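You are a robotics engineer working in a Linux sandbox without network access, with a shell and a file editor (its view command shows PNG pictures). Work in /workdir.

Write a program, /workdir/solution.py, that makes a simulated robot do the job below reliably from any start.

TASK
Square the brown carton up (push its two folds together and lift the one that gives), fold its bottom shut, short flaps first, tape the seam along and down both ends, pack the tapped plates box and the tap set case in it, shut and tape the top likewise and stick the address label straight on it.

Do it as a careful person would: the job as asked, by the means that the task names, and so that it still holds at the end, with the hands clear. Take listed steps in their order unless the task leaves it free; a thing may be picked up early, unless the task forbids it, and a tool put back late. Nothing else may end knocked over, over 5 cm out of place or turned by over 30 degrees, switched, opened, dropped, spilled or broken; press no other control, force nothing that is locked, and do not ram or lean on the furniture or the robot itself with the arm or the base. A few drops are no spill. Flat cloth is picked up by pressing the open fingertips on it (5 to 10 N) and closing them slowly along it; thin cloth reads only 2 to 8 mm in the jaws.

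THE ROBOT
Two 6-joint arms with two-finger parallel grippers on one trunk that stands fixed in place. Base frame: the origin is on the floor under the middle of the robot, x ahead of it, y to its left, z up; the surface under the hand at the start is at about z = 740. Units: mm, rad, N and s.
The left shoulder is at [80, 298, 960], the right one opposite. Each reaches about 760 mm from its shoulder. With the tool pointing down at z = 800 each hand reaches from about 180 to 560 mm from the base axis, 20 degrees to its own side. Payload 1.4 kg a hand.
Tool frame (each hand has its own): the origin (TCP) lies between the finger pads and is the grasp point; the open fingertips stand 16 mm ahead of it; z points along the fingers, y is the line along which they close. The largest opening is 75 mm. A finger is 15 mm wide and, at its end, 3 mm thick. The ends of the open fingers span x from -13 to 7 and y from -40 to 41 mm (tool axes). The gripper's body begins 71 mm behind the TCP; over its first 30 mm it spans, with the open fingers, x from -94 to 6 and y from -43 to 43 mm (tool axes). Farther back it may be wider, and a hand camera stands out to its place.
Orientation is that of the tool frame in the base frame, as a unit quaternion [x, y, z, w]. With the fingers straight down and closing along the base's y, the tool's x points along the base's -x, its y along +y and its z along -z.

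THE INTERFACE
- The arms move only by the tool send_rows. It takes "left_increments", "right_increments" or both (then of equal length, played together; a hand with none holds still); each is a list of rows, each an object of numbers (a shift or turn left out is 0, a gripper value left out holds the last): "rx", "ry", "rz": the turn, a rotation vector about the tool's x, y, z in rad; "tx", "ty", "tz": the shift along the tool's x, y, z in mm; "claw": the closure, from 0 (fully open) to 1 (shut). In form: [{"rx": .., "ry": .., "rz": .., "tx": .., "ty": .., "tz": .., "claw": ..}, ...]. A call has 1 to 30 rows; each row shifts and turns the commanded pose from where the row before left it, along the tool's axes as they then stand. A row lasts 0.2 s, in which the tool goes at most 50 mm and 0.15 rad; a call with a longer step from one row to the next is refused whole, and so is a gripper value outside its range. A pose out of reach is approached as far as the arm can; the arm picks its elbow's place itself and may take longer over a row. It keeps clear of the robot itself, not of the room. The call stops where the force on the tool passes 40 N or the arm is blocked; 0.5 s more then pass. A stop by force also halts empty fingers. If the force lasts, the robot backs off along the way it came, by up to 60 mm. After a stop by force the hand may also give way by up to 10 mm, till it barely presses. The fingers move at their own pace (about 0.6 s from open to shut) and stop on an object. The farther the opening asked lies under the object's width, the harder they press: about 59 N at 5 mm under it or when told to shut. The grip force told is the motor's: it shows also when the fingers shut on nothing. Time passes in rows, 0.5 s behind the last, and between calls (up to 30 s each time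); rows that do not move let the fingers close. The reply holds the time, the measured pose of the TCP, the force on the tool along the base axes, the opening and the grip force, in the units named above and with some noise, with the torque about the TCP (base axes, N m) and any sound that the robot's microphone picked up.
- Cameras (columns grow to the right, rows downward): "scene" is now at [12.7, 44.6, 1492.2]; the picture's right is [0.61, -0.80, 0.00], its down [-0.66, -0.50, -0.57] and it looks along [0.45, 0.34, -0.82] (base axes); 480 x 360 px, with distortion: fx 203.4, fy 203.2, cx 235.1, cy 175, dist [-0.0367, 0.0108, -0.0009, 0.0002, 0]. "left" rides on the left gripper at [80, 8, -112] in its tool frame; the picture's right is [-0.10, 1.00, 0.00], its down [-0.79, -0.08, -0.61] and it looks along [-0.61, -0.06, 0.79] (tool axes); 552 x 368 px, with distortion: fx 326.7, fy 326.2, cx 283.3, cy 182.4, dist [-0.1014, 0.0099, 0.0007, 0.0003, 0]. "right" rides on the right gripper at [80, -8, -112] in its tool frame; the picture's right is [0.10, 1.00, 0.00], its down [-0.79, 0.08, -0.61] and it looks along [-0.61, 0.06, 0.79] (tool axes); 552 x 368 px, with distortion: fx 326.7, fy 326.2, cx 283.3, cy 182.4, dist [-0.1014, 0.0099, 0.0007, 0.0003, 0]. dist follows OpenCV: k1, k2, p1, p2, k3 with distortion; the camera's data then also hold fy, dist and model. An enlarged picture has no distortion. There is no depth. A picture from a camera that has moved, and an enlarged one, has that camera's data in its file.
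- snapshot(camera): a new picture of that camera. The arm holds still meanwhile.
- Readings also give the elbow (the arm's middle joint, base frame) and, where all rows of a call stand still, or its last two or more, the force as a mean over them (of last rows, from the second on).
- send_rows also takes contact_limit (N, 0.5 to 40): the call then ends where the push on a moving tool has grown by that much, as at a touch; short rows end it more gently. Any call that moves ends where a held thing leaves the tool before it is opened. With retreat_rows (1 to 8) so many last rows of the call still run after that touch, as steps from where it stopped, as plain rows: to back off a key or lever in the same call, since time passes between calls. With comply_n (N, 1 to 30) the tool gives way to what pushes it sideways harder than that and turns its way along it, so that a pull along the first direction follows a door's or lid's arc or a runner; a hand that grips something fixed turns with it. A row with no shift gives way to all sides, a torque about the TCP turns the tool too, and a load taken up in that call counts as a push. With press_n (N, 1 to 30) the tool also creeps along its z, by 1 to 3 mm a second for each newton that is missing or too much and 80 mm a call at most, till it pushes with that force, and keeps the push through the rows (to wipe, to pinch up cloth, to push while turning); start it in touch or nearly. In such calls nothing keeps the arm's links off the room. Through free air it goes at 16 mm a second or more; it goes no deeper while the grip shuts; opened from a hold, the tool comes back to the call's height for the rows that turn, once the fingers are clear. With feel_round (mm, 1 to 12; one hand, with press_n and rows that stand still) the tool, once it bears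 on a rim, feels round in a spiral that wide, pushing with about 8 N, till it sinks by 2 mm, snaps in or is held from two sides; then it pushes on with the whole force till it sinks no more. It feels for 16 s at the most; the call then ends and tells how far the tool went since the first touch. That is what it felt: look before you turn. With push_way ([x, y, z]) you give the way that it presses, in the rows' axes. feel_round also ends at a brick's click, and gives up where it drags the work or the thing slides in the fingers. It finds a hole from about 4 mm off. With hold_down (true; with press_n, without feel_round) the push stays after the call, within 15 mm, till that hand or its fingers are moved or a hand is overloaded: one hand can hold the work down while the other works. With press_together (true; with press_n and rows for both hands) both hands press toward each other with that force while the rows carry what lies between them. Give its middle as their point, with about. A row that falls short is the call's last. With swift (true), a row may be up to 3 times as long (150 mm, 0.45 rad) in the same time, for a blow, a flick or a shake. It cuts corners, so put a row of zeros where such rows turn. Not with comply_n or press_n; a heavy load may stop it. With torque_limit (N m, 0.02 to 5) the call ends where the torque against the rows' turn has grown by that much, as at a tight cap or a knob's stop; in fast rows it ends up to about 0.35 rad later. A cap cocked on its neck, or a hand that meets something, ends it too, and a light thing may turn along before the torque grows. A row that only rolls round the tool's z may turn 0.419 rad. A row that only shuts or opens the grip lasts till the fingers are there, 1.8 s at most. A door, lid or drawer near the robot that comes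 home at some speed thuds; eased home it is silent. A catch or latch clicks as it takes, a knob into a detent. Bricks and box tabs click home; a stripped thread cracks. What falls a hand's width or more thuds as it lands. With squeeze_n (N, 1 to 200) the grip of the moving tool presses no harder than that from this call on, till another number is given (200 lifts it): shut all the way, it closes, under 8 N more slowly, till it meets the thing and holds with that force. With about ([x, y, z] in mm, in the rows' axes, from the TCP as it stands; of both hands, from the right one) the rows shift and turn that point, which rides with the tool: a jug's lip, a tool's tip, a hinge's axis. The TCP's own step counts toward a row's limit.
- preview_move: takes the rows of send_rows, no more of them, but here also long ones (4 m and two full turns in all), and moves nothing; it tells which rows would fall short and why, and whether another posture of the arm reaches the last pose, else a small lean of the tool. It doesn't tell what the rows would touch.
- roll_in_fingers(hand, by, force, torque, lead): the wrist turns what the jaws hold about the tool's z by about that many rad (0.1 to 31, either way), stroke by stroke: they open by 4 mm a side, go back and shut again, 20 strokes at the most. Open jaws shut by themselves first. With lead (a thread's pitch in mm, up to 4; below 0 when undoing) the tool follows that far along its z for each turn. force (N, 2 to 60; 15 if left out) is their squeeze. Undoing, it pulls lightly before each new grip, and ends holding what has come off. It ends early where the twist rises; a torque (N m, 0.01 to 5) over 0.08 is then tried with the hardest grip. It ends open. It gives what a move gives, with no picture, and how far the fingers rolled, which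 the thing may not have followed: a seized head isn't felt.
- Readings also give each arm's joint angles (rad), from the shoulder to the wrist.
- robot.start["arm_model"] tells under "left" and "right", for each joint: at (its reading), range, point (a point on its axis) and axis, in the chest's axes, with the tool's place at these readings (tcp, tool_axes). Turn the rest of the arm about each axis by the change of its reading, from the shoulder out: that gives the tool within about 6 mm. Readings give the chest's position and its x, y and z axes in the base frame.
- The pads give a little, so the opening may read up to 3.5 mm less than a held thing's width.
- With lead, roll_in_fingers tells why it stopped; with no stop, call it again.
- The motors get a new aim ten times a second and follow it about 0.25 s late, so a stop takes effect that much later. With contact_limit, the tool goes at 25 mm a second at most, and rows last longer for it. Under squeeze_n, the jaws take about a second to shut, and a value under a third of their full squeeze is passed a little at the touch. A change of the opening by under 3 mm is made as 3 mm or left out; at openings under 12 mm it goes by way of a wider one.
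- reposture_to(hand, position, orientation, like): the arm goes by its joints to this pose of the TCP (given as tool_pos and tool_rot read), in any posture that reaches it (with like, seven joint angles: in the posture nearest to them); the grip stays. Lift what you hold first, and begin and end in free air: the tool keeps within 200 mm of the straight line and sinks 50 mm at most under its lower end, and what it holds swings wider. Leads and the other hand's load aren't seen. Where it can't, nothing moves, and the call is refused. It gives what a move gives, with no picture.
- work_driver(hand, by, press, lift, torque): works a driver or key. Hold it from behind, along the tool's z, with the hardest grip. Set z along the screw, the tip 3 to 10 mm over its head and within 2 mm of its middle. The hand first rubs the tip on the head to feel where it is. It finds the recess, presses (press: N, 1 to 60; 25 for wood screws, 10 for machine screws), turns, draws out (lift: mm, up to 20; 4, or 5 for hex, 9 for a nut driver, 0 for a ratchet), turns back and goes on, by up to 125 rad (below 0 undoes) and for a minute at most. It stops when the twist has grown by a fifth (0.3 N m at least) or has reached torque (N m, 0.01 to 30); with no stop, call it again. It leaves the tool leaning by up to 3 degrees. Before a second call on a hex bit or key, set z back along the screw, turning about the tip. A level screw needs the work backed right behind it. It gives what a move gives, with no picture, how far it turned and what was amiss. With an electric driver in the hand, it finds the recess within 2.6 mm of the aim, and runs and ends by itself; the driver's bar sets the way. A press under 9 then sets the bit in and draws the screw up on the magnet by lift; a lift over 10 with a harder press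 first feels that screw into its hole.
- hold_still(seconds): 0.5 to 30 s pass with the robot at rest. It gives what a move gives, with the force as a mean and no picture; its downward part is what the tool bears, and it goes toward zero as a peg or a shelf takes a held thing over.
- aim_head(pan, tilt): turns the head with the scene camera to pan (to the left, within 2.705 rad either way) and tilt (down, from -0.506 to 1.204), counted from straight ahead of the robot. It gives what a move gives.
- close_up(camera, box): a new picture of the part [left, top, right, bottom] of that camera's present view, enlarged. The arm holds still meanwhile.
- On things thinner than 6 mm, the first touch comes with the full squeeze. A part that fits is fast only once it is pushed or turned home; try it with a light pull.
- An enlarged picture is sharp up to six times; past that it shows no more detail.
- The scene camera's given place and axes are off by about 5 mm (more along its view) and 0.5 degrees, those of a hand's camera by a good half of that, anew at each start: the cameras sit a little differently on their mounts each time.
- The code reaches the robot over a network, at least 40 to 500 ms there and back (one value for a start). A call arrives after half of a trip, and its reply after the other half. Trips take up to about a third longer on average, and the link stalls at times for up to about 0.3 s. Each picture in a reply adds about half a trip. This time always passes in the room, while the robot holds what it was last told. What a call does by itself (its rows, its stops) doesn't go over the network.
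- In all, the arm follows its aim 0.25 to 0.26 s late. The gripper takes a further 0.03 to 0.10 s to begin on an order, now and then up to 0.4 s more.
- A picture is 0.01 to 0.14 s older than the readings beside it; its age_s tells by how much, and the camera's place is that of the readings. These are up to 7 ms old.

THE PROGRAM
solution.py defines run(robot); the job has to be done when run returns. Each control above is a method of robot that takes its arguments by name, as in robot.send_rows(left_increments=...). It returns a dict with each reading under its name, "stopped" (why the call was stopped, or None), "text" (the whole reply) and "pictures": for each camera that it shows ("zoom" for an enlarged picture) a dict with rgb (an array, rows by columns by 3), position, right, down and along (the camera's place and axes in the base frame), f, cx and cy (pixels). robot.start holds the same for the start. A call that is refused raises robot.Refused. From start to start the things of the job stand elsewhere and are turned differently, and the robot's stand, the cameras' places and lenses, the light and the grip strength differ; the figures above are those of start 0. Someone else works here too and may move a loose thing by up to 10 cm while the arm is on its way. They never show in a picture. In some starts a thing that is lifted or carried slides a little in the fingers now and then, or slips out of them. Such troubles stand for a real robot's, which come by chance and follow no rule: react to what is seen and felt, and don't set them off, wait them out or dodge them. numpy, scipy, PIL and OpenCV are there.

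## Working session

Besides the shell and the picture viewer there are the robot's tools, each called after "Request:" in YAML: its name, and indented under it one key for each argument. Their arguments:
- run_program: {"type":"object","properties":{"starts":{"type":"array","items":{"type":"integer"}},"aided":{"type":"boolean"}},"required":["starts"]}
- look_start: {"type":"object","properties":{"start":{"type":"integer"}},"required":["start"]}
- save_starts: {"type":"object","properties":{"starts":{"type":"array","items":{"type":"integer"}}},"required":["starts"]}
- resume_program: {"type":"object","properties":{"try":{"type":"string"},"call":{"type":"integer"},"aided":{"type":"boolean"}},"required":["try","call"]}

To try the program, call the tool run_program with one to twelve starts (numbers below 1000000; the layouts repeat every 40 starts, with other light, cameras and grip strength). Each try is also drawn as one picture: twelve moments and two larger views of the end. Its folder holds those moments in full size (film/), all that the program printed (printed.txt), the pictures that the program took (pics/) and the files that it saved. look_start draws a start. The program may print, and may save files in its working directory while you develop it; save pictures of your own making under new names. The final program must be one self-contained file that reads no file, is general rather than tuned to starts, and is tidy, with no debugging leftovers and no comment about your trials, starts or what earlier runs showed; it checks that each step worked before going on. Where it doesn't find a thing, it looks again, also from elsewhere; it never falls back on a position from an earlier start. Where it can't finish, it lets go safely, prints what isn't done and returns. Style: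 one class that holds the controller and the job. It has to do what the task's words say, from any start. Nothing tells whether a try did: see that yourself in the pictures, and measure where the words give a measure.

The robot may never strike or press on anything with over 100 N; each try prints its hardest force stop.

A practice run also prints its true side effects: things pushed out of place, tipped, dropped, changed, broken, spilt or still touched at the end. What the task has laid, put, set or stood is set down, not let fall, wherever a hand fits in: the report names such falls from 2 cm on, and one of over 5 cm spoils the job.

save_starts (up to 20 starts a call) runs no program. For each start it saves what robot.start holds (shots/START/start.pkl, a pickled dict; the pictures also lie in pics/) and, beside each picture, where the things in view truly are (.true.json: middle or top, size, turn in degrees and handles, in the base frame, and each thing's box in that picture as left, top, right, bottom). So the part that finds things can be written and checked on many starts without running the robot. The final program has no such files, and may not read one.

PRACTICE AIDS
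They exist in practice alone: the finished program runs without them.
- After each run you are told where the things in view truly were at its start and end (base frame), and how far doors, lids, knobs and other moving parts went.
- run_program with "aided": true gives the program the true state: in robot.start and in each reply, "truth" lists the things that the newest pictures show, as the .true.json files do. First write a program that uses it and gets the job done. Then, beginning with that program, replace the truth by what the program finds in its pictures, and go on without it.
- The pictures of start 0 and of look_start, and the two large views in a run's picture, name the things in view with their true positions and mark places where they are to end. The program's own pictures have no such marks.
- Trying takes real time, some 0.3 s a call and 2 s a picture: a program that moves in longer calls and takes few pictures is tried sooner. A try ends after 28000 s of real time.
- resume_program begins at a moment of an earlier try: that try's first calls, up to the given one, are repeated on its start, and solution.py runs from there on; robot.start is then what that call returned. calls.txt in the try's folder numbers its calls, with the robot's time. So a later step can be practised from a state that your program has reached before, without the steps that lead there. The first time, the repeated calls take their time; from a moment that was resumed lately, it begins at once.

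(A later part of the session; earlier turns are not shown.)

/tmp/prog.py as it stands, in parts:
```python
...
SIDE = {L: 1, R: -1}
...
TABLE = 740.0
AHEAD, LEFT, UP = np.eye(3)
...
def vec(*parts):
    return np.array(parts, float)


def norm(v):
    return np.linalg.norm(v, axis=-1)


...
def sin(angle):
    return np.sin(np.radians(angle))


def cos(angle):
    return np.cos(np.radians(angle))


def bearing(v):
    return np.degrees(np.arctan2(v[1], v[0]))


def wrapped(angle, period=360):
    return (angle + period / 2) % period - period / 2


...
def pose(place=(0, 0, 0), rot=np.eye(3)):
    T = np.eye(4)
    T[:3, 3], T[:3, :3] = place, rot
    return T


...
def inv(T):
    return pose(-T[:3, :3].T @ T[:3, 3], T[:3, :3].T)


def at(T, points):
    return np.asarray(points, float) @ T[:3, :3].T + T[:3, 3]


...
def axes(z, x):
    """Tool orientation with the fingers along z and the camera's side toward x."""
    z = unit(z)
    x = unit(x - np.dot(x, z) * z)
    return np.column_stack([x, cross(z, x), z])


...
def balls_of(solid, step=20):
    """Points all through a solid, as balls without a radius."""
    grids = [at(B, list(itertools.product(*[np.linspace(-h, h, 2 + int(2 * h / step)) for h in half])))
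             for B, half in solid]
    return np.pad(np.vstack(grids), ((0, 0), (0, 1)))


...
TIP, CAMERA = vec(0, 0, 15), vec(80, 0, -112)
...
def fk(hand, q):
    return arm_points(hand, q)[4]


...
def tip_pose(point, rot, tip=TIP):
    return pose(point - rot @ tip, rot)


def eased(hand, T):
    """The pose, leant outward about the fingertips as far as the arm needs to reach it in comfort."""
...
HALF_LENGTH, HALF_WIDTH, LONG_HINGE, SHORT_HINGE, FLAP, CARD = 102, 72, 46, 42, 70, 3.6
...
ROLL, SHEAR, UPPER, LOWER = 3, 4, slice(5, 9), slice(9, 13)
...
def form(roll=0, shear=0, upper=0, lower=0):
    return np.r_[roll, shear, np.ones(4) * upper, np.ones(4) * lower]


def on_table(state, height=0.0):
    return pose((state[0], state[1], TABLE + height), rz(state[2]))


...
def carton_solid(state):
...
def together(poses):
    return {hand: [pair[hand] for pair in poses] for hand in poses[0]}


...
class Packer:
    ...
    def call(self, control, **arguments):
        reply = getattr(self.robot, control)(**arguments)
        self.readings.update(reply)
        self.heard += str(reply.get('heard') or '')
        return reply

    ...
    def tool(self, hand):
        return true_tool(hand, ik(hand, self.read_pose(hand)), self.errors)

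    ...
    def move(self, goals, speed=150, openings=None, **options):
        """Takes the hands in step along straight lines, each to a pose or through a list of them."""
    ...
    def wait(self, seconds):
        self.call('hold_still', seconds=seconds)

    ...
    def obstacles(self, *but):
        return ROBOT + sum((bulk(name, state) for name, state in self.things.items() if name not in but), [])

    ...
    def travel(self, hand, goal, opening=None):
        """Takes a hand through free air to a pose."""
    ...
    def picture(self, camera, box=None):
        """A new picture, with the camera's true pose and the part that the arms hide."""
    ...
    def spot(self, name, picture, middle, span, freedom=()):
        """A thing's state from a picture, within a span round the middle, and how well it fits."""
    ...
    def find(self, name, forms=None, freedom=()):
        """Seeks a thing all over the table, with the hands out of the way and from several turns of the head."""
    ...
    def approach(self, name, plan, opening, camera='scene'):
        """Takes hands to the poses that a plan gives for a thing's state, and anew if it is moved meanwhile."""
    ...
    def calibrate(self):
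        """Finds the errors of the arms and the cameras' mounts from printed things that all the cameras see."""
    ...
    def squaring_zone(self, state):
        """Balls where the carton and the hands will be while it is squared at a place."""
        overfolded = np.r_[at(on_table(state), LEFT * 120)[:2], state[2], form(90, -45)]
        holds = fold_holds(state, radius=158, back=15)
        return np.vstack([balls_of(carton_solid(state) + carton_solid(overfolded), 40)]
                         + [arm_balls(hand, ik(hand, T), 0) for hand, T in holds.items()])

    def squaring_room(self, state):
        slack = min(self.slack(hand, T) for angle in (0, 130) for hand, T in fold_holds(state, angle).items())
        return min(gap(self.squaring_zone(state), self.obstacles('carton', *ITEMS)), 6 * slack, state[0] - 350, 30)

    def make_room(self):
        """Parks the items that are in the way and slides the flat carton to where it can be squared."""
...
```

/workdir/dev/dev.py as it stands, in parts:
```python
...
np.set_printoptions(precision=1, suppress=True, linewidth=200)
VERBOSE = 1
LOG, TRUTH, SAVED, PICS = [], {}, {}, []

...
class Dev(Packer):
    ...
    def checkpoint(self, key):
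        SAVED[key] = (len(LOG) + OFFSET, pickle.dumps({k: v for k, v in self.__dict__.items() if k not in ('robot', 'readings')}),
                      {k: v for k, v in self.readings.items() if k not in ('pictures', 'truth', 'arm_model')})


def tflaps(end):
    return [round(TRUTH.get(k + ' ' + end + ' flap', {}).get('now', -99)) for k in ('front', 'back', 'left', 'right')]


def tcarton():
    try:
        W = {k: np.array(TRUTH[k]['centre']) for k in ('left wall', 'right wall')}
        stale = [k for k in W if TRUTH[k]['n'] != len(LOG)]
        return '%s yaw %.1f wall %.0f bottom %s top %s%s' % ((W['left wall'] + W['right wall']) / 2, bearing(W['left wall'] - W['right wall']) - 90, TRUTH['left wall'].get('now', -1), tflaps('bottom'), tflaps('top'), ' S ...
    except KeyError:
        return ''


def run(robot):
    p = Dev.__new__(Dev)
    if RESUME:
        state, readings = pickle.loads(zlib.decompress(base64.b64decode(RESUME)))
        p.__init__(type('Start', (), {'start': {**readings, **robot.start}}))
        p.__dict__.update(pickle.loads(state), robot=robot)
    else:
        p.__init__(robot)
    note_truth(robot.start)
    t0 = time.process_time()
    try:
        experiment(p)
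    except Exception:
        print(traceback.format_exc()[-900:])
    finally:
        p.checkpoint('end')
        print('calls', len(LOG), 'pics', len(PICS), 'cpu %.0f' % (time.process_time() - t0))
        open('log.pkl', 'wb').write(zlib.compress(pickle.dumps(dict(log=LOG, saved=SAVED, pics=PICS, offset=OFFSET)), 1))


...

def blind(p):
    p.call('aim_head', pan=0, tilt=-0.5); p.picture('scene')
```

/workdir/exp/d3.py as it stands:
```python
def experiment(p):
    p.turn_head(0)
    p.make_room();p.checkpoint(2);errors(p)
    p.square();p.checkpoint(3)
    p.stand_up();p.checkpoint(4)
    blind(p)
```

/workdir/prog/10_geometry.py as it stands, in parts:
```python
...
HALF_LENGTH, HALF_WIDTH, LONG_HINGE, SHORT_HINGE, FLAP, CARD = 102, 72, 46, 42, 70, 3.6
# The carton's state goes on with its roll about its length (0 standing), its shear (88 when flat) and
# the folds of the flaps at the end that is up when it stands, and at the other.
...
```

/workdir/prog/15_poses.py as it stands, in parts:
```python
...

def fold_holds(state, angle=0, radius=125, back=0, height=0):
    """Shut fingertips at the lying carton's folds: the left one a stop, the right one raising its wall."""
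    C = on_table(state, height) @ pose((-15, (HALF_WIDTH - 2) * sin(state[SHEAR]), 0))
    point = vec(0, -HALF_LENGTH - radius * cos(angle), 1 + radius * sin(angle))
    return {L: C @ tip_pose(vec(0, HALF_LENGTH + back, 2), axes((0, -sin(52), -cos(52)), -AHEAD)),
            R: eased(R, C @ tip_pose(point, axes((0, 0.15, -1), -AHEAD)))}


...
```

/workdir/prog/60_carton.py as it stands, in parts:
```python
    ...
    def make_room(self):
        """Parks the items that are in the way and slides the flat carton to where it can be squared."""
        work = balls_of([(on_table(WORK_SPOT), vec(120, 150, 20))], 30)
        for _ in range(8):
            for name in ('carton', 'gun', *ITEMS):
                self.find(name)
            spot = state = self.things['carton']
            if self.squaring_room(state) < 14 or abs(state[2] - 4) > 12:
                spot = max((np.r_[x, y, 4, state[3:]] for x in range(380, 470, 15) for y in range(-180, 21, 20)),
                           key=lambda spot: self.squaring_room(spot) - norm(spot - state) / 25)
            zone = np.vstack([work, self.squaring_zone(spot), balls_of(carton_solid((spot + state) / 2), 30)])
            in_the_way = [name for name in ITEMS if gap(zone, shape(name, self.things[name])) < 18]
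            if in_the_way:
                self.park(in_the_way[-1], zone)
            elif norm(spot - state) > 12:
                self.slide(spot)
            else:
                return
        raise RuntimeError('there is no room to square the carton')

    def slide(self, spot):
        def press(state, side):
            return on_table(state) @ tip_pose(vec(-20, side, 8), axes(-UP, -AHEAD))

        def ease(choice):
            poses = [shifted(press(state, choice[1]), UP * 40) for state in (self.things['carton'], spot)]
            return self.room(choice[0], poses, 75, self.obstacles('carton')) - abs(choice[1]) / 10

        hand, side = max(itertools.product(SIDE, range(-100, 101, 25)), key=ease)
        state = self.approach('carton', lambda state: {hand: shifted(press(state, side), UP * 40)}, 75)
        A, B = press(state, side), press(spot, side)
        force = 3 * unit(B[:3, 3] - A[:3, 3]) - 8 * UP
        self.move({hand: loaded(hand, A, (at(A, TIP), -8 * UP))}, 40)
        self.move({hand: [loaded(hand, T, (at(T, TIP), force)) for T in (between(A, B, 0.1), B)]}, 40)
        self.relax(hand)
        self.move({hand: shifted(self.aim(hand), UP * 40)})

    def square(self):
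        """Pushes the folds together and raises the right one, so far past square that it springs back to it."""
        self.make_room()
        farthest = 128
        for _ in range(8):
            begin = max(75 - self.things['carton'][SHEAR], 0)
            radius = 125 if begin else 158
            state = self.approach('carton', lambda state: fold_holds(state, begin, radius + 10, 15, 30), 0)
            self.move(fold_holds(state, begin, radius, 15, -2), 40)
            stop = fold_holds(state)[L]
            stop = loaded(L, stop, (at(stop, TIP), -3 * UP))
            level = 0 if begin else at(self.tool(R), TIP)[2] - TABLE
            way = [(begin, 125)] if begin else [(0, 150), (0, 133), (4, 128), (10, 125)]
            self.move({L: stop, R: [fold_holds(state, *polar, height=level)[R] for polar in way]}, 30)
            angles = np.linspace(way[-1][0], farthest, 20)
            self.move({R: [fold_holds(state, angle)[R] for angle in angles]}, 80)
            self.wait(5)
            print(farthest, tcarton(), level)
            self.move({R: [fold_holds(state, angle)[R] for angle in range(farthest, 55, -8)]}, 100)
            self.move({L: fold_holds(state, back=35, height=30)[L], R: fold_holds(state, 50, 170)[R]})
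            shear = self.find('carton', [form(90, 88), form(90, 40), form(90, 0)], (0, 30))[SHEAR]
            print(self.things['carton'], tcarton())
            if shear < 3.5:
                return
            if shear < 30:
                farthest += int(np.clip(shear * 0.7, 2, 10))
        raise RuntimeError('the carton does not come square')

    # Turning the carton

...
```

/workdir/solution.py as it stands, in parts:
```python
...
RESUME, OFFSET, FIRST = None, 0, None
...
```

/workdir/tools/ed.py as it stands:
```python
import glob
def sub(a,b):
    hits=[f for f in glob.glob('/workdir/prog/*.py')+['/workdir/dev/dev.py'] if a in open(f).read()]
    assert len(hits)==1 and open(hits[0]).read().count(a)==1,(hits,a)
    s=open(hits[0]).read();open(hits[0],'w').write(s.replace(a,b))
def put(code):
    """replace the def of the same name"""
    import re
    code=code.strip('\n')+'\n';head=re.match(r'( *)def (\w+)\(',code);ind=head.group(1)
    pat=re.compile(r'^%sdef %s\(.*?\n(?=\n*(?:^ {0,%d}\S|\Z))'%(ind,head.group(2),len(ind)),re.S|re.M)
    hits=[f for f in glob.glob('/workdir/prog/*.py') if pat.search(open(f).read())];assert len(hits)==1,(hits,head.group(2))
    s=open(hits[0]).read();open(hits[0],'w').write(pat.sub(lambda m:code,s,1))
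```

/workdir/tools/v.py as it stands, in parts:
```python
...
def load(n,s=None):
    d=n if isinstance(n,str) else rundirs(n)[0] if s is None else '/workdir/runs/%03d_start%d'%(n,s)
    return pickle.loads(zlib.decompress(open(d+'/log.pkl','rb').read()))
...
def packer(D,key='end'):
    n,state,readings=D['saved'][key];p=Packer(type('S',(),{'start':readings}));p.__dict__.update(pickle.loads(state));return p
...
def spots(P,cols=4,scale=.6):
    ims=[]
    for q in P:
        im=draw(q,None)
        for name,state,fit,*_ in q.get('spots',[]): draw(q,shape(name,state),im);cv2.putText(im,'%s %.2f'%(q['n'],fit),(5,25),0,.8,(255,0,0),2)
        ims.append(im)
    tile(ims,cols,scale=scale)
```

Request:
resume_program:
  try: "044_start0"
  call: 145
  aided: true

```text
start 0: the program ran to its end; ended at 416 s after 125 calls; force stops 0; side effects: none; picture: runs/045_start0/film.png
truly, at the start (base frame, mm): brown carton middle [467.0, 84.0, 742.0], turned -106.0 degrees; tapped plates box middle [304.0, 335.0, 762.0], turned 59.0 degrees; brown carton inside top [429.0, 95.0, 813.0], turned -106.0 degrees; tap set case middle [484.0, 260.0, 754.0], turned 171.0 degrees; address label middle [638.0, 216.0, 815.0], turned -59.0 degrees; brown carton back bottom flap middle [350.0, -28.0, 751.0], turned to 0.0 degrees (shut 90.0, open 0.0); brown carton back wall middle [429.0, -51.0, 751.0], turned to 178.0 degrees (shut 90.0, open 0.0); brown carton front bottom flap middle [389.0, 106.0, 742.0], turned to 0.0 degrees (shut 90.0, open 0.0); brown carton left bottom flap middle [401.0, 134.0, 748.0], turned to 0.0 degrees (shut 90.0, open 0.0); brown carton back top flap middle [507.0, -73.0, 751.0], turned to 0.0 degrees (shut 90.0, open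 0.0); brown carton left wall middle [475.0, 113.0, 748.0], turned to 2.0 degrees (shut 90.0, open 0.0); thick washer middle [213.0, 501.0, 774.0], turned 0.0 degrees; brown carton front top flap middle [545.0, 61.0, 742.0], turned to 0.0 degrees (shut 90.0, open 0.0); brown carton left top flap middle [550.0, 92.0, 748.0], turned to 0.0 degrees (shut 90.0, open 0.0); jig parts board middle [183.0, 615.0, 759.0], turned 0.0 degrees; label feeder middle [660.0, 229.0, 777.0], turned -59.0 degrees
truly, at the end (base frame, mm): brown carton middle [472.0, 86.0, 742.0], turned -103.0 degrees; tapped plates box middle [304.0, 335.0, 762.0], turned 59.0 degrees; brown carton inside top [433.0, 95.0, 814.0], turned -103.0 degrees; tap set case middle [405.0, 461.0, 754.0], turned -180.0 degrees; address label middle [638.0, 216.0, 815.0], turned -59.0 degrees; brown carton back wall middle [440.0, -50.0, 751.0], turned to 178.0 degrees (shut 90.0, open 0.0); brown carton back bottom flap middle [361.0, -32.0, 751.0], turned to 0.0 degrees (shut 90.0, open 0.0); brown carton back top flap middle [519.0, -69.0, 751.0], turned to 0.0 degrees (shut 90.0, open 0.0); brown carton front bottom flap middle [393.0, 104.0, 742.0], turned to -0.0 degrees (shut 90.0, open 0.0); brown carton front top flap middle [551.0, 67.0, 742.0], turned to -0.0 degrees (shut 90.0, open 0.0); brown carton left wall middle [479.0, 115.0, 748.0], turned to 2.0 degrees (shut 90.0, open 0.0); brown carton left bottom flap middle [403.0, 133.0, 748.0], turned to 0.0 degrees (shut 90.0, open 0.0); brown carton left top flap middle [554.0, 97.0, 748.0], turned to 0.0 degrees (shut 90.0, open 0.0); thick washer middle [213.0, 501.0, 774.0], turned 0.0 degrees; knurled thumb nut middle [213.0, 558.0, 773.0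], turned 0.0 degrees; thick washer middle [153.0, 501.0, 774.0], turned 0.0 degrees
truly, parts that move: brown carton back bottom flap turns from 90 (shut) to 0 (open) degrees: 0 at the start, 0 to 0 on the way, 0 at the end; brown carton back wall turns from 90 (shut) to 0 (open) degrees: 178 at the start, 178 to 178 on the way, 178 at the end; brown carton front bottom flap turns from 90 (shut) to 0 (open) degrees: 0 at the start, 0 to 0 on the way, -0 at the end; brown carton left bottom flap turns from 90 (shut) to 0 (open) degrees: 0 at the start, 0 to 0 on the way, 0 at the end; brown carton back top flap turns from 90 (shut) to 0 (open) degrees: 0 at the start, 0 to 0 on the way, 0 at the end; brown carton left wall turns from 90 (shut) to 0 (open) degrees: 2 at the start, 2 to 2 on the way, 2 at the end; brown carton front top flap turns from 90 (shut) to 0 (open) degrees: 0 at the start, 0 to 0 on the way, -0 at the end; brown carton left top flap turns from 90 (shut) to 0 (open) degrees: 0 at the start, 0 to 0 on the way, 0 at the end
  there? tap se left True [ 1.2  0.3 -0. ] 0.95 pic 9
  there? carton scene True [-0.   0.8 -0. ] 0.99 pic 18
  there? carton scene True [-0.3 -0.2 -0. ] 0.99 pic 27
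  there? carton scene True [-0.3 -0.1 -0. ] 0.99 pic 36
  there? carton scene True [-0.3 -0.2 -0. ] 0.99 pic 45
  there? carton scene True [-0.3 -0.3 -0. ] 0.99 pic 54
  there? carton scene True [ 0.   0.8 -0.1] 0.99 pic 63
  there? carton scene True [-0.4 -0.3 -0. ] 0.99 pic 72
Traceback (most recent call last):
  File "solution.py", line 1224, in run
    experiment(p)
    ~~~~~~~~~~^^^
  File "solution.py", line 1259, in experiment
    p.make_room();p.checkpoint(2);errors(p)
    ~~~~~~~~~~~^^
  File "solution.py", line 1066, in make_room
    raise RuntimeError('there is no room to square the carton')
RuntimeError: there is no room to square the carton

calls 125 pics 73 cpu 19
```

```bash
cd /workdir && cat >> tools/v.py <<'EOF'
def trace(D,who,hands=(L,R),F=np.eye(4),most=14,skip=0):
    n=0
    for i,l in enumerate(D['log']):
        if who in l['who'] and l['control'] in('send_rows','hold_still'):
            n+=1
            if n<=skip: continue
            if n>most+skip: break
            print(i+1+D['offset'],l['who'][-1],*['%s %s d%s F%s o%.0f'%(h[0],at(inv(F)@l['tool'][h],TIP),(at(l['aim'][h],TIP)-at(l['tool'][h],TIP))@F[:3,:3],(vec(*l[h+'_wrist_force'])@F[:3,:3]).round(),l[h+'_opening']) for h in hands])
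EOF
python3 - <<'EOF'
exec(open('/workdir/tools/v.py').read())
D=load(45);trace(D,'slide',most=7)
P=D['pics'];spots([P[9],P[18],P[27]],3,.9)
EOF
```

```text
175 travel l [261.3 489.3 992.8] d[ 0.5 -1.2  0.4] F[-1.  0.  0.] o70 r [392.5 -74.6 786.9] d[-0.1  0.9  1.1] F[-2. -2.  1.] o75
177 move l [261.4 489.1 992.8] d[ 0.4 -1.   0.4] F[0. 0. 0.] o70 r [391.9 -75.8 750.3] d[  1.5  -1.7 -10.2] F[ 1. -2. 16.] o74
178 move l [261.4 489.1 992.8] d[ 0.4 -1.   0.4] F[-0.  0.  1.] o70 r [416.4 -81.9 749.6] d[ 27.3  -0.8 -10.5] F[-5. -1. 10.] o75
179 move l [261.4 489.1 992.8] d[ 0.4 -1.   0.4] F[ 0.  1. -1.] o70 r [414.6 -81.1 752.4] d[ 1.7 -0.9 -2.8] F[-1.  0.  2.] o75
180 move l [261.4 489.1 992.8] d[ 0.4 -1.   0.4] F[ 0.  0. -0.] o70 r [415.3 -80.8 789.6] d[ 1.  -1.1  0. ] F[ 0.  2. -1.] o75
190 travel l [261.3 489.3 992.8] d[ 0.5 -1.2  0.4] F[ 1. -0. -1.] o70 r [398.8 -73.6 791.9] d[ 1.4  0.4 -3.9] F[-1.  0.  0.] o75
192 move l [261.4 489.1 992.8] d[ 0.4 -1.   0.4] F[1. 0. 0.] o70 r [399.  -73.9 749.9] d[  2.3  -2.9 -10. ] F[-0. -3. 18.] o74
```

View /workdir/view/a.png

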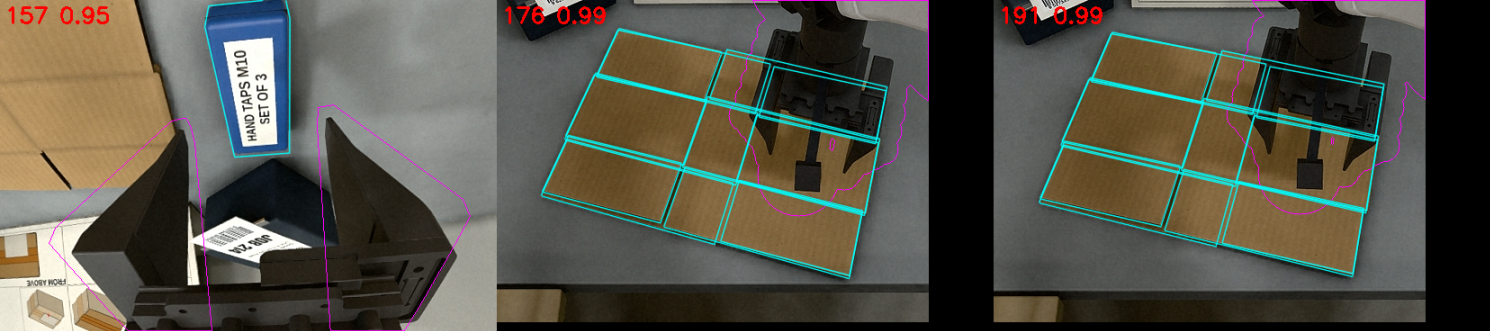

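```bash
cd /workdir && python3 - <<'EOF'
exec(open('/workdir/tools/ed.py').read())
sub('''def fold_holds(''','''def edge_holds(state, station, spare, heights):
    """Shut fingertips on the table at both folds of the flat carton, to slide it."""
    return {hand: eased(hand, on_table(state) @ tip_pose(vec(station, side * (HALF_FLAT + spare), height),
                                                         axes((0, -0.1 * side, -1), -AHEAD)))
            for (hand, side), height in zip(SIDE.items(), np.ones(2) * heights)}


def fold_holds(''')
sub("# The carton's state goes on","HALF_FLAT = 172\n# The carton's state goes on")
put('''
    def slide(self, spot):
        def room(station):
            holds = edge_holds(self.things['carton'], station, 10, 0)
            return min(min(self.room(hand, [T], 0, self.obstacles('carton')), T[0, 3] - 295, 15)
                       for hand, T in holds.items())

        station = max((0, -30, 30, -60, 60, -90, 90), key=room)
        state = self.approach('carton', lambda state: edge_holds(state, station, 10, 40), 0)
        self.move(edge_holds(state, station, 10, -4), 50)
        levels = [at(self.tool(hand), TIP)[2] - TABLE + 0.5 for hand in SIDE]
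        self.move(together([edge_holds(place, station, -6, levels) for place in np.linspace(state, spot, 8)]), 50)
        self.move(together([edge_holds(spot, station, 12, heights) for heights in (levels, 40)]), 80)
''')
sub("""            zone = np.vstack([work, self.squaring_zone(spot), balls_of(carton_solid((spot + state) / 2), 30)])
""","""            zone = np.vstack([work, self.squaring_zone(spot)]
                             + [balls_of(carton_solid(place), 30) + (0, 0, 0, 15) for place in np.linspace(state, spot, 4)])
""")
sub("elif norm(spot - state) > 12:","elif norm((spot - state)[:3] * (1, 1, 2)) > 12:")
EOF
./build -r 044_start0 1 exp/d3.py
```

```text
resume 044_start0 145
```

Request:
resume_program:
  try: "044_start0"
  call: 145
  aided: true

```text
start 0: the program ran to its end; ended at 450 s after 131 calls; force stops 0; side effects: none; picture: runs/046_start0/film.png
truly, at the start (base frame, mm): brown carton middle [467.0, 84.0, 742.0], turned -106.0 degrees; tapped plates box middle [304.0, 335.0, 762.0], turned 59.0 degrees; brown carton inside top [429.0, 95.0, 813.0], turned -106.0 degrees; tap set case middle [484.0, 260.0, 754.0], turned 171.0 degrees; address label middle [638.0, 216.0, 815.0], turned -59.0 degrees; brown carton back bottom flap middle [350.0, -28.0, 751.0], turned to 0.0 degrees (shut 90.0, open 0.0); brown carton back wall middle [429.0, -51.0, 751.0], turned to 178.0 degrees (shut 90.0, open 0.0); brown carton front bottom flap middle [389.0, 106.0, 742.0], turned to 0.0 degrees (shut 90.0, open 0.0); brown carton left bottom flap middle [401.0, 134.0, 748.0], turned to 0.0 degrees (shut 90.0, open 0.0); brown carton back top flap middle [507.0, -73.0, 751.0], turned to 0.0 degrees (shut 90.0,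 open 0.0); brown carton left wall middle [475.0, 113.0, 748.0], turned to 2.0 degrees (shut 90.0, open 0.0); thick washer middle [213.0, 501.0, 774.0], turned 0.0 degrees; brown carton front top flap middle [545.0, 61.0, 742.0], turned to 0.0 degrees (shut 90.0, open 0.0); brown carton left top flap middle [550.0, 92.0, 748.0], turned to 0.0 degrees (shut 90.0, open 0.0); jig parts board middle [183.0, 615.0, 759.0], turned 0.0 degrees; label feeder middle [660.0, 229.0, 777.0], turned -59.0 degrees
truly, at the end (base frame, mm): brown carton middle [468.0, 104.0, 742.0], turned -92.0 degrees; tapped plates box middle [304.0, 335.0, 762.0], turned 59.0 degrees; brown carton inside top [428.0, 105.0, 813.0], turned -92.0 degrees; tap set case middle [405.0, 461.0, 754.0], turned -180.0 degrees; address label middle [638.0, 216.0, 815.0], turned -59.0 degrees; brown carton left bottom flap middle [391.0, 136.0, 748.0], turned to 0.4 degrees (shut 90.0, open 0.0); brown carton left wall middle [469.0, 134.0, 748.0], turned to 2.0 degrees (shut 90.0, open 0.0); brown carton front bottom flap middle [387.0, 106.0, 742.0], turned to 0.0 degrees (shut 90.0, open 0.0); brown carton right wall middle [463.0, -66.0, 744.0], turned to 2.0 degrees (shut 90.0, open 0.0); brown carton right bottom flap middle [386.0, -64.0, 744.0], turned to -0.0 degrees (shut 90.0, open 0.0); brown carton back wall middle [464.0, -36.0, 751.0], turned to 178.0 degrees (shut 90.0, open 0.0); brown carton back bottom flap middle [383.0, -33.0, 751.0], turned to 0.0 degrees (shut 90.0, open 0.0); brown carton left top flap middle [546.0, 132.0, 748.0], turned to 0.0 degrees (shut 90.0, open 0.0); brown carton back top flap middle [545.0, -38.0, 751.0], turned to 0.0 degrees (shut 90.0, open 0.0);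 brown carton front top flap middle [549.0, 102.0, 742.0], turned to 0.0 degrees (shut 90.0, open 0.0); red tape gun middle [500.0, -362.0, 769.0], turned 2.0 degrees
truly, parts that move: brown carton back bottom flap turns from 90 (shut) to 0 (open) degrees: 0 at the start, 0 to 0 on the way, 0 at the end; brown carton back wall turns from 90 (shut) to 0 (open) degrees: 178 at the start, 178 to 178 on the way, 178 at the end; brown carton front bottom flap turns from 90 (shut) to 0 (open) degrees: 0 at the start, 0 to 0 on the way, 0 at the end; brown carton left bottom flap turns from 90 (shut) to 0 (open) degrees: 0 at the start, 0 to 0.4 on the way, 0.4 at the end; brown carton back top flap turns from 90 (shut) to 0 (open) degrees: 0 at the start, 0 to 0 on the way, 0 at the end; brown carton left wall turns from 90 (shut) to 0 (open) degrees: 2 at the start, 2 to 2 on the way, 2 at the end; brown carton front top flap turns from 90 (shut) to 0 (open) degrees: 0 at the start, 0 to 0 on the way, 0 at the end; brown carton left top flap turns from 90 (shut) to 0 (open) degrees: 0 at the start, 0 to 0 on the way, 0 at the end
  there? tap se left True [0.6 1.3 0. ] 0.95 pic 9
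  there? carton scene True [ 0.2  1.  -0. ] 0.99 pic 18
  there? carton scene True [ 0.   0.9 -0.1] 0.99 pic 27
  there? carton scene True [-0.   0.8  0. ] 0.99 pic 36
  there? carton scene True [-0.1  0.8  0. ] 1.00 pic 45
  there? carton scene True [-0.1 -0.   0. ] 0.99 pic 54
  there? carton scene True [-0.1 -0.3  0.1] 0.99 pic 63
  there? carton scene True [-0.   0.8  0. ] 0.99 pic 72
Traceback (most recent call last):
  File "solution.py", line 1229, in run
    experiment(p)
    ~~~~~~~~~~^^^
  File "solution.py", line 1264, in experiment
    p.make_room();p.checkpoint(2);errors(p)
    ~~~~~~~~~~~^^
  File "solution.py", line 1075, in make_room
    raise RuntimeError('there is no room to square the carton')
RuntimeError: there is no room to square the carton

calls 131 pics 73 cpu 19
```

```bash
cd /workdir && python3 - <<'EOF'
exec(open('/workdir/tools/v.py').read())
D=load(46);trace(D,'slide',most=9,skip=1)
P=D['pics'];print([P[k]['things']['carton'][:3] for k in range(18,73,9)])
p=packer(D);print(p.squaring_room(p.things['carton']))
EOF
```

```text
176 travel l [433.  209.6 777.9] d[-0.6 -1.1  2.1] F[-0.  0.  1.] o0 r [ 333.  -142.8  780.6] d[-1.8  1.5 -0.6] F[ 1. -0.  1.] o0
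178 move l [432.8 209.3 739.2] d[-0.4 -0.8 -3.2] F[ 2.  0. 12.] o0 r [ 330.8 -142.3  741.2] d[ 0.3  1.1 -5.2] F[ 1. -1. 12.] o0
179 move l [415.1 195.4 740. ] d[-46.5 -14.   -0.3] F[ 8.  6. 10.] o0 r [ 391.1 -151.7  742.2] d[ 0.5  1.9 -0.5] F[-0. -1. -0.] o0
180 move l [367.8 201.3 776.8] d[-0.5 -1.9  3.2] F[ 1. -0. -0.] o0 r [ 392.5 -166.6  779.7] d[ 0.4 -1.1  0.3] F[-0.  1. -1.] o0
191 travel l [446.1 203.3 779.8] d[-1.3 -2.1  0.2] F[-1. -1. -1.] o0 r [ 262.8 -487.6  993. ] d[-1.  -0.4  0.2] F[ 0. -0. -2.] o0
192 travel l [445.7 202.7 779.8] d[-0.9 -1.5  0.2] F[-1. -0. -0.] o0 r [ 374.1 -157.5  780.6] d[ 2.8  1.  -0.6] F[-1.  0.  1.] o0
194 move l [445.4 203.  739.5] d[-0.6 -1.8 -3.5] F[-0.  1.  8.] o0 r [ 376.  -156.3  740.9] d[ 0.9 -0.1 -4.9] F[-1. -2.  9.] o0
195 move l [432.9 190.5 740.7] d[-34.4  -7.   -0.7] F[7. 4. 8.] o0 r [ 419.1 -151.5  742.1] d[ 2.5  3.8 -0.7] F[-2. -2.  0.] o0
196 move l [396.9 203.7 777.5] d[ 0.3 -2.3  2.5] F[ 0.  0. -0.] o0 r [ 421.1 -165.5  780.4] d[ 1.7 -0.1 -0.4] F[ 1.  0. -1.] o0
[array([439.5,  16.9, -16.1]), array([440.3,  16.7, -10.7]), array([456.5,  19. ,  -3.3]), array([457. ,  23.7,  -2.2]), array([457.2,  26.5,  -2.2]), array([457.8,  30.2,  -2.6]), array([458.3,  33.4,  -2.4])]
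-5.852819703743656
```

```bash
cd /workdir && python3 - <<'EOF'
exec(open('/workdir/tools/ed.py').read())
sub("- TABLE + 0.5 for hand","- TABLE + 3 for hand")
sub("self.move(edge_holds(state, station, 10, -4), 50)","self.move(edge_holds(state, station, 10, -3), 50)")
sub("level = 0 if begin else at(self.tool(R), TIP)[2] - TABLE","level = 0 if begin else at(self.tool(R), TIP)[2] - TABLE + 1.5")
sub("self.squaring_room(spot) - norm(spot - state) / 25)","self.squaring_room(spot) - norm(spot[:2] - (410, -60)) / 25)")
sub("self.squaring_room(state) < 14","self.squaring_room(state) < 15")
EOF
./build -r 044_start0 1 exp/d3.py
```

```text
resume 044_start0 145
```

Request:
resume_program:
  try: "044_start0"
  call: 145
  aided: true

```text
start 0: the program ran to its end; ended at 610 s after 173 calls; force stops 0; side effects: none; picture: runs/047_start0/film.png
truly, at the start (base frame, mm): brown carton middle [467.0, 84.0, 742.0], turned -106.0 degrees; tapped plates box middle [304.0, 335.0, 762.0], turned 59.0 degrees; brown carton inside top [429.0, 95.0, 813.0], turned -106.0 degrees; tap set case middle [484.0, 260.0, 754.0], turned 171.0 degrees; address label middle [638.0, 216.0, 815.0], turned -59.0 degrees; brown carton back bottom flap middle [350.0, -28.0, 751.0], turned to 0.0 degrees (shut 90.0, open 0.0); brown carton back wall middle [429.0, -51.0, 751.0], turned to 178.0 degrees (shut 90.0, open 0.0); brown carton front bottom flap middle [389.0, 106.0, 742.0], turned to 0.0 degrees (shut 90.0, open 0.0); brown carton left bottom flap middle [401.0, 134.0, 748.0], turned to 0.0 degrees (shut 90.0, open 0.0); brown carton back top flap middle [507.0, -73.0, 751.0], turned to 0.0 degrees (shut 90.0, open 0.0); brown carton left wall middle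 [475.0, 113.0, 748.0], turned to 2.0 degrees (shut 90.0, open 0.0); thick washer middle [213.0, 501.0, 774.0], turned 0.0 degrees; brown carton front top flap middle [545.0, 61.0, 742.0], turned to 0.0 degrees (shut 90.0, open 0.0); brown carton left top flap middle [550.0, 92.0, 748.0], turned to 0.0 degrees (shut 90.0, open 0.0); jig parts board middle [183.0, 615.0, 759.0], turned 0.0 degrees; label feeder middle [660.0, 229.0, 777.0], turned -59.0 degrees
truly, at the end (base frame, mm): brown carton middle [420.0, 102.0, 742.0], turned -82.0 degrees; tapped plates box middle [304.0, 335.0, 762.0], turned 59.0 degrees; brown carton inside top [380.0, 97.0, 813.0], turned -82.0 degrees; tap set case middle [405.0, 461.0, 754.0], turned -180.0 degrees; address label middle [638.0, 216.0, 815.0], turned -59.0 degrees; thick washer middle [213.0, 501.0, 774.0], turned 0.0 degrees; knurled thumb nut middle [213.0, 558.0, 773.0], turned 0.0 degrees; thick washer middle [153.0, 501.0, 774.0], turned 0.0 degrees; knurled thumb nut middle [153.0, 558.0, 773.0], turned 0.0 degrees; drill bush middle [213.0, 615.0, 759.0], turned 0.0 degrees; jig parts board middle [183.0, 615.0, 759.0], turned 0.0 degrees; red tape gun middle [500.0, -362.0, 769.0], turned 2.0 degrees; jig base middle [-17.0, 545.0, 780.0], turned 0.0 degrees; bush plate middle [-17.0, 695.0, 761.0], turned 0.0 degrees; plate rest middle [-17.0, 695.0, 748.0], turned 0.0 degrees
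truly, parts that move: brown carton back bottom flap turns from 90 (shut) to 0 (open) degrees: 0 at the start, 0 to 0.2 on the way, 0.2 at the end; brown carton back wall turns from 90 (shut) to 0 (open) degrees: 178 at the start, 178 to 178 on the way, 178 at the end; brown carton front bottom flap turns from 90 (shut) to 0 (open) degrees: 0 at the start, 0 to 0 on the way, 0 at the end; brown carton left bottom flap turns from 90 (shut) to 0 (open) degrees: 0 at the start, 0 to 0.4 on the way, 0.4 at the end; brown carton back top flap turns from 90 (shut) to 0 (open) degrees: 0 at the start, 0 to 0 on the way, 0 at the end; brown carton left wall turns from 90 (shut) to 0 (open) degrees: 2 at the start, 2 to 2 on the way, 2 at the end; brown carton front top flap turns from 90 (shut) to 0 (open) degrees: 0 at the start, 0 to 0 on the way, -0 at the end; brown carton left top flap turns from 90 (shut) to 0 (open) degrees: 0 at the start, 0 to 0 on the way, 0 at the end
  there? tap se left True [0.7 1.3 0.2] 0.95 pic 9
  there? carton scene True [ 0.2  0.8 -0.1] 0.99 pic 18
label [-7.7  0.  -0. ] gun [-8.8  3.2  0.3] carton [-8.4  0.9 -0. ] tapped [-8.3  1.  -0.3] tap se [-7.3  1.2  0. ] 
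  there? carton scene True [ 0.  -0.2  0.1] 0.94 pic 35
128  2.36562220202552
[425.8 -22.4   8.4  90.   86.1   0.    0.    0.    0.    0.    0.    0.    0. ] 
  there? carton scene True [ 0. -0.  0.] 0.94 pic 40
128  2.192829286409278
[425.1 -14.6   8.6  90.   86.1   0.    0.    0.    0.    0.    0.    0.    0. ] 
  there? carton scene True [ 0.1 -0.1  0. ] 0.93 pic 45
128  2.0368560302306378
[424.7  -6.1   8.7  90.   86.9   0.    0.    0.    0.    0.    0.    0.    0. ] 
  there? carton scene True [ 0.1 -0.1  0.1] 0.93 pic 50
128  2.250156927100875
[424.    2.4   8.5  90.   87.7   0.    0.    0.    0.    0.    0.    0.    0. ] 
  there? carton scene True [ 0.  -0.1  0. ] 0.93 pic 55
128  3.2497254569632332
[422.7  10.3   8.1  90.   86.1   0.    0.    0.    0.    0.    0.    0.    0. ] 
  there? carton scene True [ 0.  -0.2  0. ] 0.92 pic 60
128  2.215466125007879
[422.3  18.2   8.   90.   87.3   0.    0.    0.    0.    0.    0.    0.    0. ] 
  there? carton scene True [ 0.1 -0.1  0. ] 0.92 pic 65
128  2.4231831365224252
[421.5  25.8   7.5  90.   89.8   0.    0.    0.    0.    0.    0.    0.    0. ] 
  there? carton scene True [ 0.  -0.1  0. ] 0.92 pic 70
128  2.0085089763094857
[420.8  33.7   7.3  90.   90.9   0.    0.    0.    0.    0.    0.    0.    0. ] 
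Traceback (most recent call last):
  File "solution.py", line 1229, in run
    experiment(p)
    ~~~~~~~~~~^^^
  File "solution.py", line 1265, in experiment
    p.square();p.checkpoint(3)
    ~~~~~~~~^^
  File "solution.py", line 1116, in square
    raise RuntimeError('the carton does not come square')
RuntimeError: the carton does not come square

calls 173 pics 75 cpu 24
```

```bash
cd /workdir && python3 - <<'EOF'
exec(open('/workdir/tools/v.py').read())
D=load(47);P=D['pics'];trace(D,'square',most=7,skip=1,F=on_table(P[35]['things']['carton']))
print({k:v['centre'] for k,v in P[35]['truth'].items() if 'wall' in k or 'cart' in k})
EOF
ls runs/047_start0/film
```

```text
200 travel l [-12.5 188.7  30.7] d[-2.5 -1.8  1.3] F[ 0. -1. -0.] o0 r [ -16.2 -200.2   31.1] d[ 1.1  0.1 -0.1] F[-0.  0. -0.] o0
202 move l [-14.6 188.2   1.5] d[-0.4 -1.2 -1.5] F[-1.  1.  1.] o0 r [ -14.5 -190.3    0.9] d[-0.5  0.2 -1.9] F[-0.  1.  4.] o0
203 move l [-14.4 178.6   0.9] d[-0.4 -2.4 -6.1] F[ 0. 11. 10.] o0 r [ -15.7 -156.5   24.3] d[0.7 1.3 0.8] F[ 0.  0. -0.] o0
204 move l [-14.1 177.5   0.9] d[-0.7 -1.3 -6.1] F[0. 8. 9.] o0 r [-14.8  44.3 101.2] d[-0.2  0.6 -1.7] F[ 2.  1. -0.] o0
205 wait l [-14.2 177.4   0.9] d[-0.7 -1.2 -6.1] F[1. 8. 7.] o0 r [-15.2  44.2 100. ] d[ 0.2  0.7 -0.5] F[-1.  0. -0.] o0
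206 move l [-14.2 177.3   0.9] d[-0.6 -1.1 -6.1] F[1. 9. 7.] o0 r [ -15.2 -102.8  104.7] d[ 0.2  0.8 -0. ] F[1. 0. 0.] o0
207 move l [-15.2 208.5  30. ] d[ 0.1 -1.5  1.9] F[-1.  0. -1.] o0 r [ -15.4 -142.3  131.9] d[ 0.4  1.  -0.7] F[ 0.  1. -1.] o0
{'brown carton': [425.0, 37.0, 742.0], 'left wall': [421.0, 67.0, 748.0], 'back wall': [445.0, -101.0, 751.0]}
00_235s.png
01_250s.png
02_264s.png
03_295s.png
04_331s.png
05_349s.png
06_390s.png
07_414s.png
08_463s.png
09_520s.png
10_552s.png
11_610s.png
```

View /workdir/runs/047_start0/film.png

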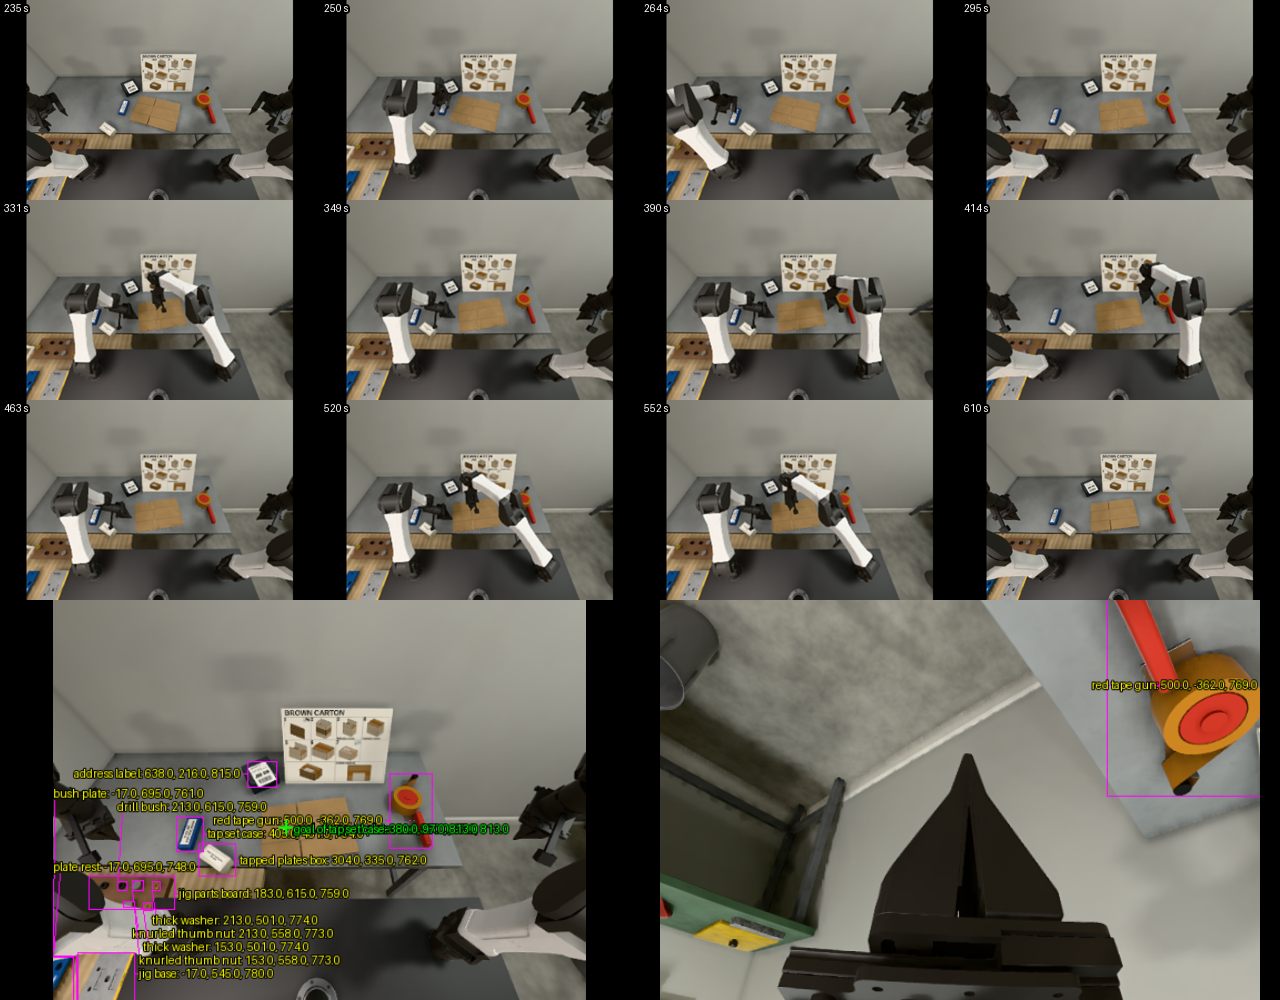

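```bash
cd /workdir && python3 - <<'EOF'
exec(open('/workdir/tools/ed.py').read())
put('''
def fold_holds(state, angle=0, radius=120, back=0, height=0):
    """Shut fingertips at the lying carton's folds: the left one a stop, the right one raising its wall."""
    C = on_table(state, height) @ pose((-10, (HALF_WIDTH - 2) * sin(state[SHEAR]), 0))
    point = vec(0, -HALF_LENGTH - radius * cos(angle), radius * sin(angle))
    return {L: C @ tip_pose(vec(0, HALF_LENGTH + 5 + back, 2), axes((0, -sin(52), -cos(52)), -AHEAD)),
            R: eased(R, C @ tip_pose(point, axes((0, 0.2, -1), -AHEAD)))}
''')
put('''
    def square(self):
        """Pushes the folds together and raises the right one, so far past square that it springs back to it."""
        farthest = 128
        for _ in range(8):
            begin = max(75 - self.things['carton'][SHEAR], 0)
            radius = 130 if begin else 155
            if not begin:
                self.make_room()
            state = self.approach('carton', lambda state: fold_holds(state, begin, radius + 5, 15, 30), 0)
            self.move({L: [fold_holds(state, back=3, height=6)[L], fold_holds(state, height=-6)[L]],
                       R: fold_holds(state, begin, radius, height=-3)[R]}, 40)
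            level = 0 if begin else at(self.tool(R), TIP)[2] - TABLE + 2
            way = [(begin, 120)] if begin else [(0, 152), (0, 120), (10, 116)]
            self.move({R: [fold_holds(state, *polar, height=level)[R] for polar in way]}, 30)
            print(tcarton(), level)
            self.move({R: [fold_holds(state, angle)[R] for angle in np.linspace(way[-1][0], farthest, 20)]}, 80)
            self.wait(5)
            print(farthest, tcarton())
            self.move({R: [fold_holds(state, angle)[R] for angle in range(farthest, 55, -8)]}, 100)
            self.move({L: fold_holds(state, back=35, height=30)[L], R: fold_holds(state, 50, 170)[R]})
            shear = self.find('carton', [form(90, 88), form(90, 40), form(90, 0)], (0, 30))[SHEAR]
            print(self.things['carton'][:5], tcarton())
            if shear < 3.5:
                return
            if shear < 30:
                farthest += int(np.clip(shear * 0.7, 2, 10))
        raise RuntimeError('the carton does not come square')
''')
sub("""        W = {k: np.array(TRUTH[k]['centre']) for k in ('left wall', 'right wall')}
        stale = [k for k in W if TRUTH[k]['n'] != len(LOG)]
        return '%s yaw %.1f wall %.0f bottom %s top %s%s' % ((W['left wall'] + W['right wall']) / 2, bearing(W['left wall'] - W['right wall']) - 90, TRUTH['left wall'].get('now', -1), tflaps('bottom'), tflaps('top'), ' STALE' * bool(stale))
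""","""        fresh = lambda k: TRUTH.get(k, {}).get('n') == len(LOG)
        a, b = ('left wall', 'right wall') if fresh('left wall') and fresh('right wall') else ('brown carton', 'back wall')
        wall = [abs(TRUTH[k]['now'] - 180 * (k[0] == 'b')) for k in ('left wall', 'right wall', 'back wall') if fresh(k)]
        c = TRUTH['brown carton']
        return '%s yaw %.0f tilt %.0f wall %s %s%s' % (np.add(TRUTH[a]['centre'], TRUTH[b]['centre']) / 2, wrapped(c['yaw'] + 90, 180), c['tilt'], wall[:1], ' '.join(str(tflaps(e)) for e in ENDS), ' STALE' * (not (fresh(a) and fresh(b))))
""")
sub("VERBOSE = 1\n","VERBOSE, ENDS = 0, []\n")
sub("""        print('calls', len(LOG)""","""        try:
            blind(p)
        except Exception:
            pass
        print('calls', len(LOG)""")
sub("    p.call('aim_head', pan=0, tilt=-0.5); p.picture('scene')","""    p.picture('scene', [120, 90, 400, 300])
    for h in SIDE:
        p.travel(h, fk(h, vec(0.75 * SIDE[h], -0.3, 1.2, -0.3, 0, 0)))
    p.call('aim_head', pan=0, tilt=-0.5); p.picture('scene')""")
sub("print(traceback.format_exc()[-900:])","print(*['%s:%d' % (f.name, f.lineno) for f in traceback.extract_tb(e.__traceback__)[1:]], repr(e)[:300])")
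sub("    except Exception:\n        print(*","    except Exception as e:\n        print(*")
EOF
cat > exp/d3.py <<'EOF'
def experiment(p):
    if FIRST is None: p.calibrate();p.checkpoint(1)
    for k,f in ((2,p.make_room),(3,p.square),(4,p.stand_up)):
        if k>(FIRST or 0): f();p.checkpoint(k)
EOF
./build -r 047_start0 2 exp/d3.py
```

```text
resume 047_start0 190
```

Request:
resume_program:
  try: "047_start0"
  call: 190
  aided: true

```text
start 0: the program ran to its end; ended at 451 s after 64 calls; force stops 0; side effects: none; picture: runs/048_start0/film.png
truly, at the start (base frame, mm): brown carton middle [467.0, 84.0, 742.0], turned -106.0 degrees; tapped plates box middle [304.0, 335.0, 762.0], turned 59.0 degrees; brown carton inside top [429.0, 95.0, 813.0], turned -106.0 degrees; tap set case middle [484.0, 260.0, 754.0], turned 171.0 degrees; address label middle [638.0, 216.0, 815.0], turned -59.0 degrees; brown carton back bottom flap middle [350.0, -28.0, 751.0], turned to 0.0 degrees (shut 90.0, open 0.0); brown carton back wall middle [429.0, -51.0, 751.0], turned to 178.0 degrees (shut 90.0, open 0.0); brown carton front bottom flap middle [389.0, 106.0, 742.0], turned to 0.0 degrees (shut 90.0, open 0.0); brown carton left bottom flap middle [401.0, 134.0, 748.0], turned to 0.0 degrees (shut 90.0, open 0.0); brown carton back top flap middle [507.0, -73.0, 751.0], turned to 0.0 degrees (shut 90.0, open 0.0); brown carton left wall middle [475.0, 113.0, 748.0], turned to 2.0 degrees (shut 90.0, open 0.0); thick washer middle [213.0, 501.0, 774.0], turned 0.0 degrees; brown carton front top flap middle [545.0, 61.0, 742.0], turned to 0.0 degrees (shut 90.0, open 0.0); brown carton left top flap middle [550.0, 92.0, 748.0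], turned to 0.0 degrees (shut 90.0, open 0.0); jig parts board middle [183.0, 615.0, 759.0], turned 0.0 degrees; label feeder middle [660.0, 229.0, 777.0], turned -59.0 degrees
truly, at the end (base frame, mm): brown carton middle [281.0, -148.0, 856.0], turned -4.0 degrees; tap set case middle [405.0, 461.0, 754.0], turned -180.0 degrees; address label middle [638.0, 216.0, 815.0], turned -59.0 degrees
truly, parts that move: brown carton back bottom flap turns from 90 (shut) to 0 (open) degrees: 0 at the start, 0 to 0.2 on the way, 0.2 at the end; brown carton back wall turns from 90 (shut) to 0 (open) degrees: 178 at the start, 45 to 178 on the way, 108.7 at the end; brown carton front bottom flap turns from 90 (shut) to 0 (open) degrees: 0 at the start, 0 to 1.1 on the way, 1.1 at the end; brown carton left bottom flap turns from 90 (shut) to 0 (open) degrees: 0 at the start, 0 to 1.4 on the way, 1.4 at the end; brown carton back top flap turns from 90 (shut) to 0 (open) degrees: 0 at the start, -0.4 to 0 on the way, -0.3 at the end; brown carton left wall turns from 90 (shut) to 0 (open) degrees: 2 at the start, 2 to 135 on the way, 71.3 at the end; brown carton front top flap turns from 90 (shut) to 0 (open) degrees: 0 at the start, 0 to 0.6 on the way, 0.6 at the end; brown carton left top flap turns from 90 (shut) to 0 (open) degrees: 0 at the start, 0 to 3.1 on the way, 1.3 at the end
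[434.5 -22.  755. ] yaw 8 tilt 3 wall [2.0]  2.4254198953108244
128 [416.   80.5 806.5] yaw 8 tilt 1 wall [121.2] 
[414.7  25.8   7.4  90.   17.8] [422.5  25.  810. ] yaw 8 tilt 0 wall []  STALE
[423.  25. 810.] yaw 8 tilt 0 wall [71.3]  0
138 [412.5  85.  803.5] yaw 7 tilt 4 wall [135.0] 
[410.3  53.1   7.   90.    0.2] [417.   52.  813.5] yaw 7 tilt 0 wall [89.9]  STALE
  [417.5  52.  814. ] yaw 7 tilt 0 wall [89.7]  [array([-0. , -3.4,  3.1]), array([-1. ,  4.7,  2.9])]
  [377.5  47.  856. ] yaw 7 tilt 0 wall [86.2]  [array([-0.5, -3.5,  6.7]), array([-2.3,  4.3,  5.5])]
  [320.5 -61.5 856. ] yaw 7 tilt 0 wall [71.2]  [array([-0.1, -2. ,  2.7]), array([ 0.2,  0.8, -0.3])]
  [320.  -62.5 856. ] yaw 7 tilt 0 wall [71.2]  [array([ 0.1, -0.3,  2. ]), array([-0.2,  0.6, -0.9])]
[301.6 -80.1  85.4   0.  -20.1   0.    0.    0.    0.    0.    0.    0.    0. ] [308.  -81.5 856. ] yaw 86 tilt 90 wall []  STALE
  #248 ['hang', 'approach', 'travel']  ['left hand out of reach, approached as far as the arm can: row 1 (row 1: joint 6 at its end (1 is at the shoulder); short by 12.0 mm and 0.035 rad)']
experiment:1274 stand_up:1145 hang:1126 approach:918 travel:827 play:730 RuntimeError('a pose was out of reach')
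calls 64 pics 24 cpu 7
```

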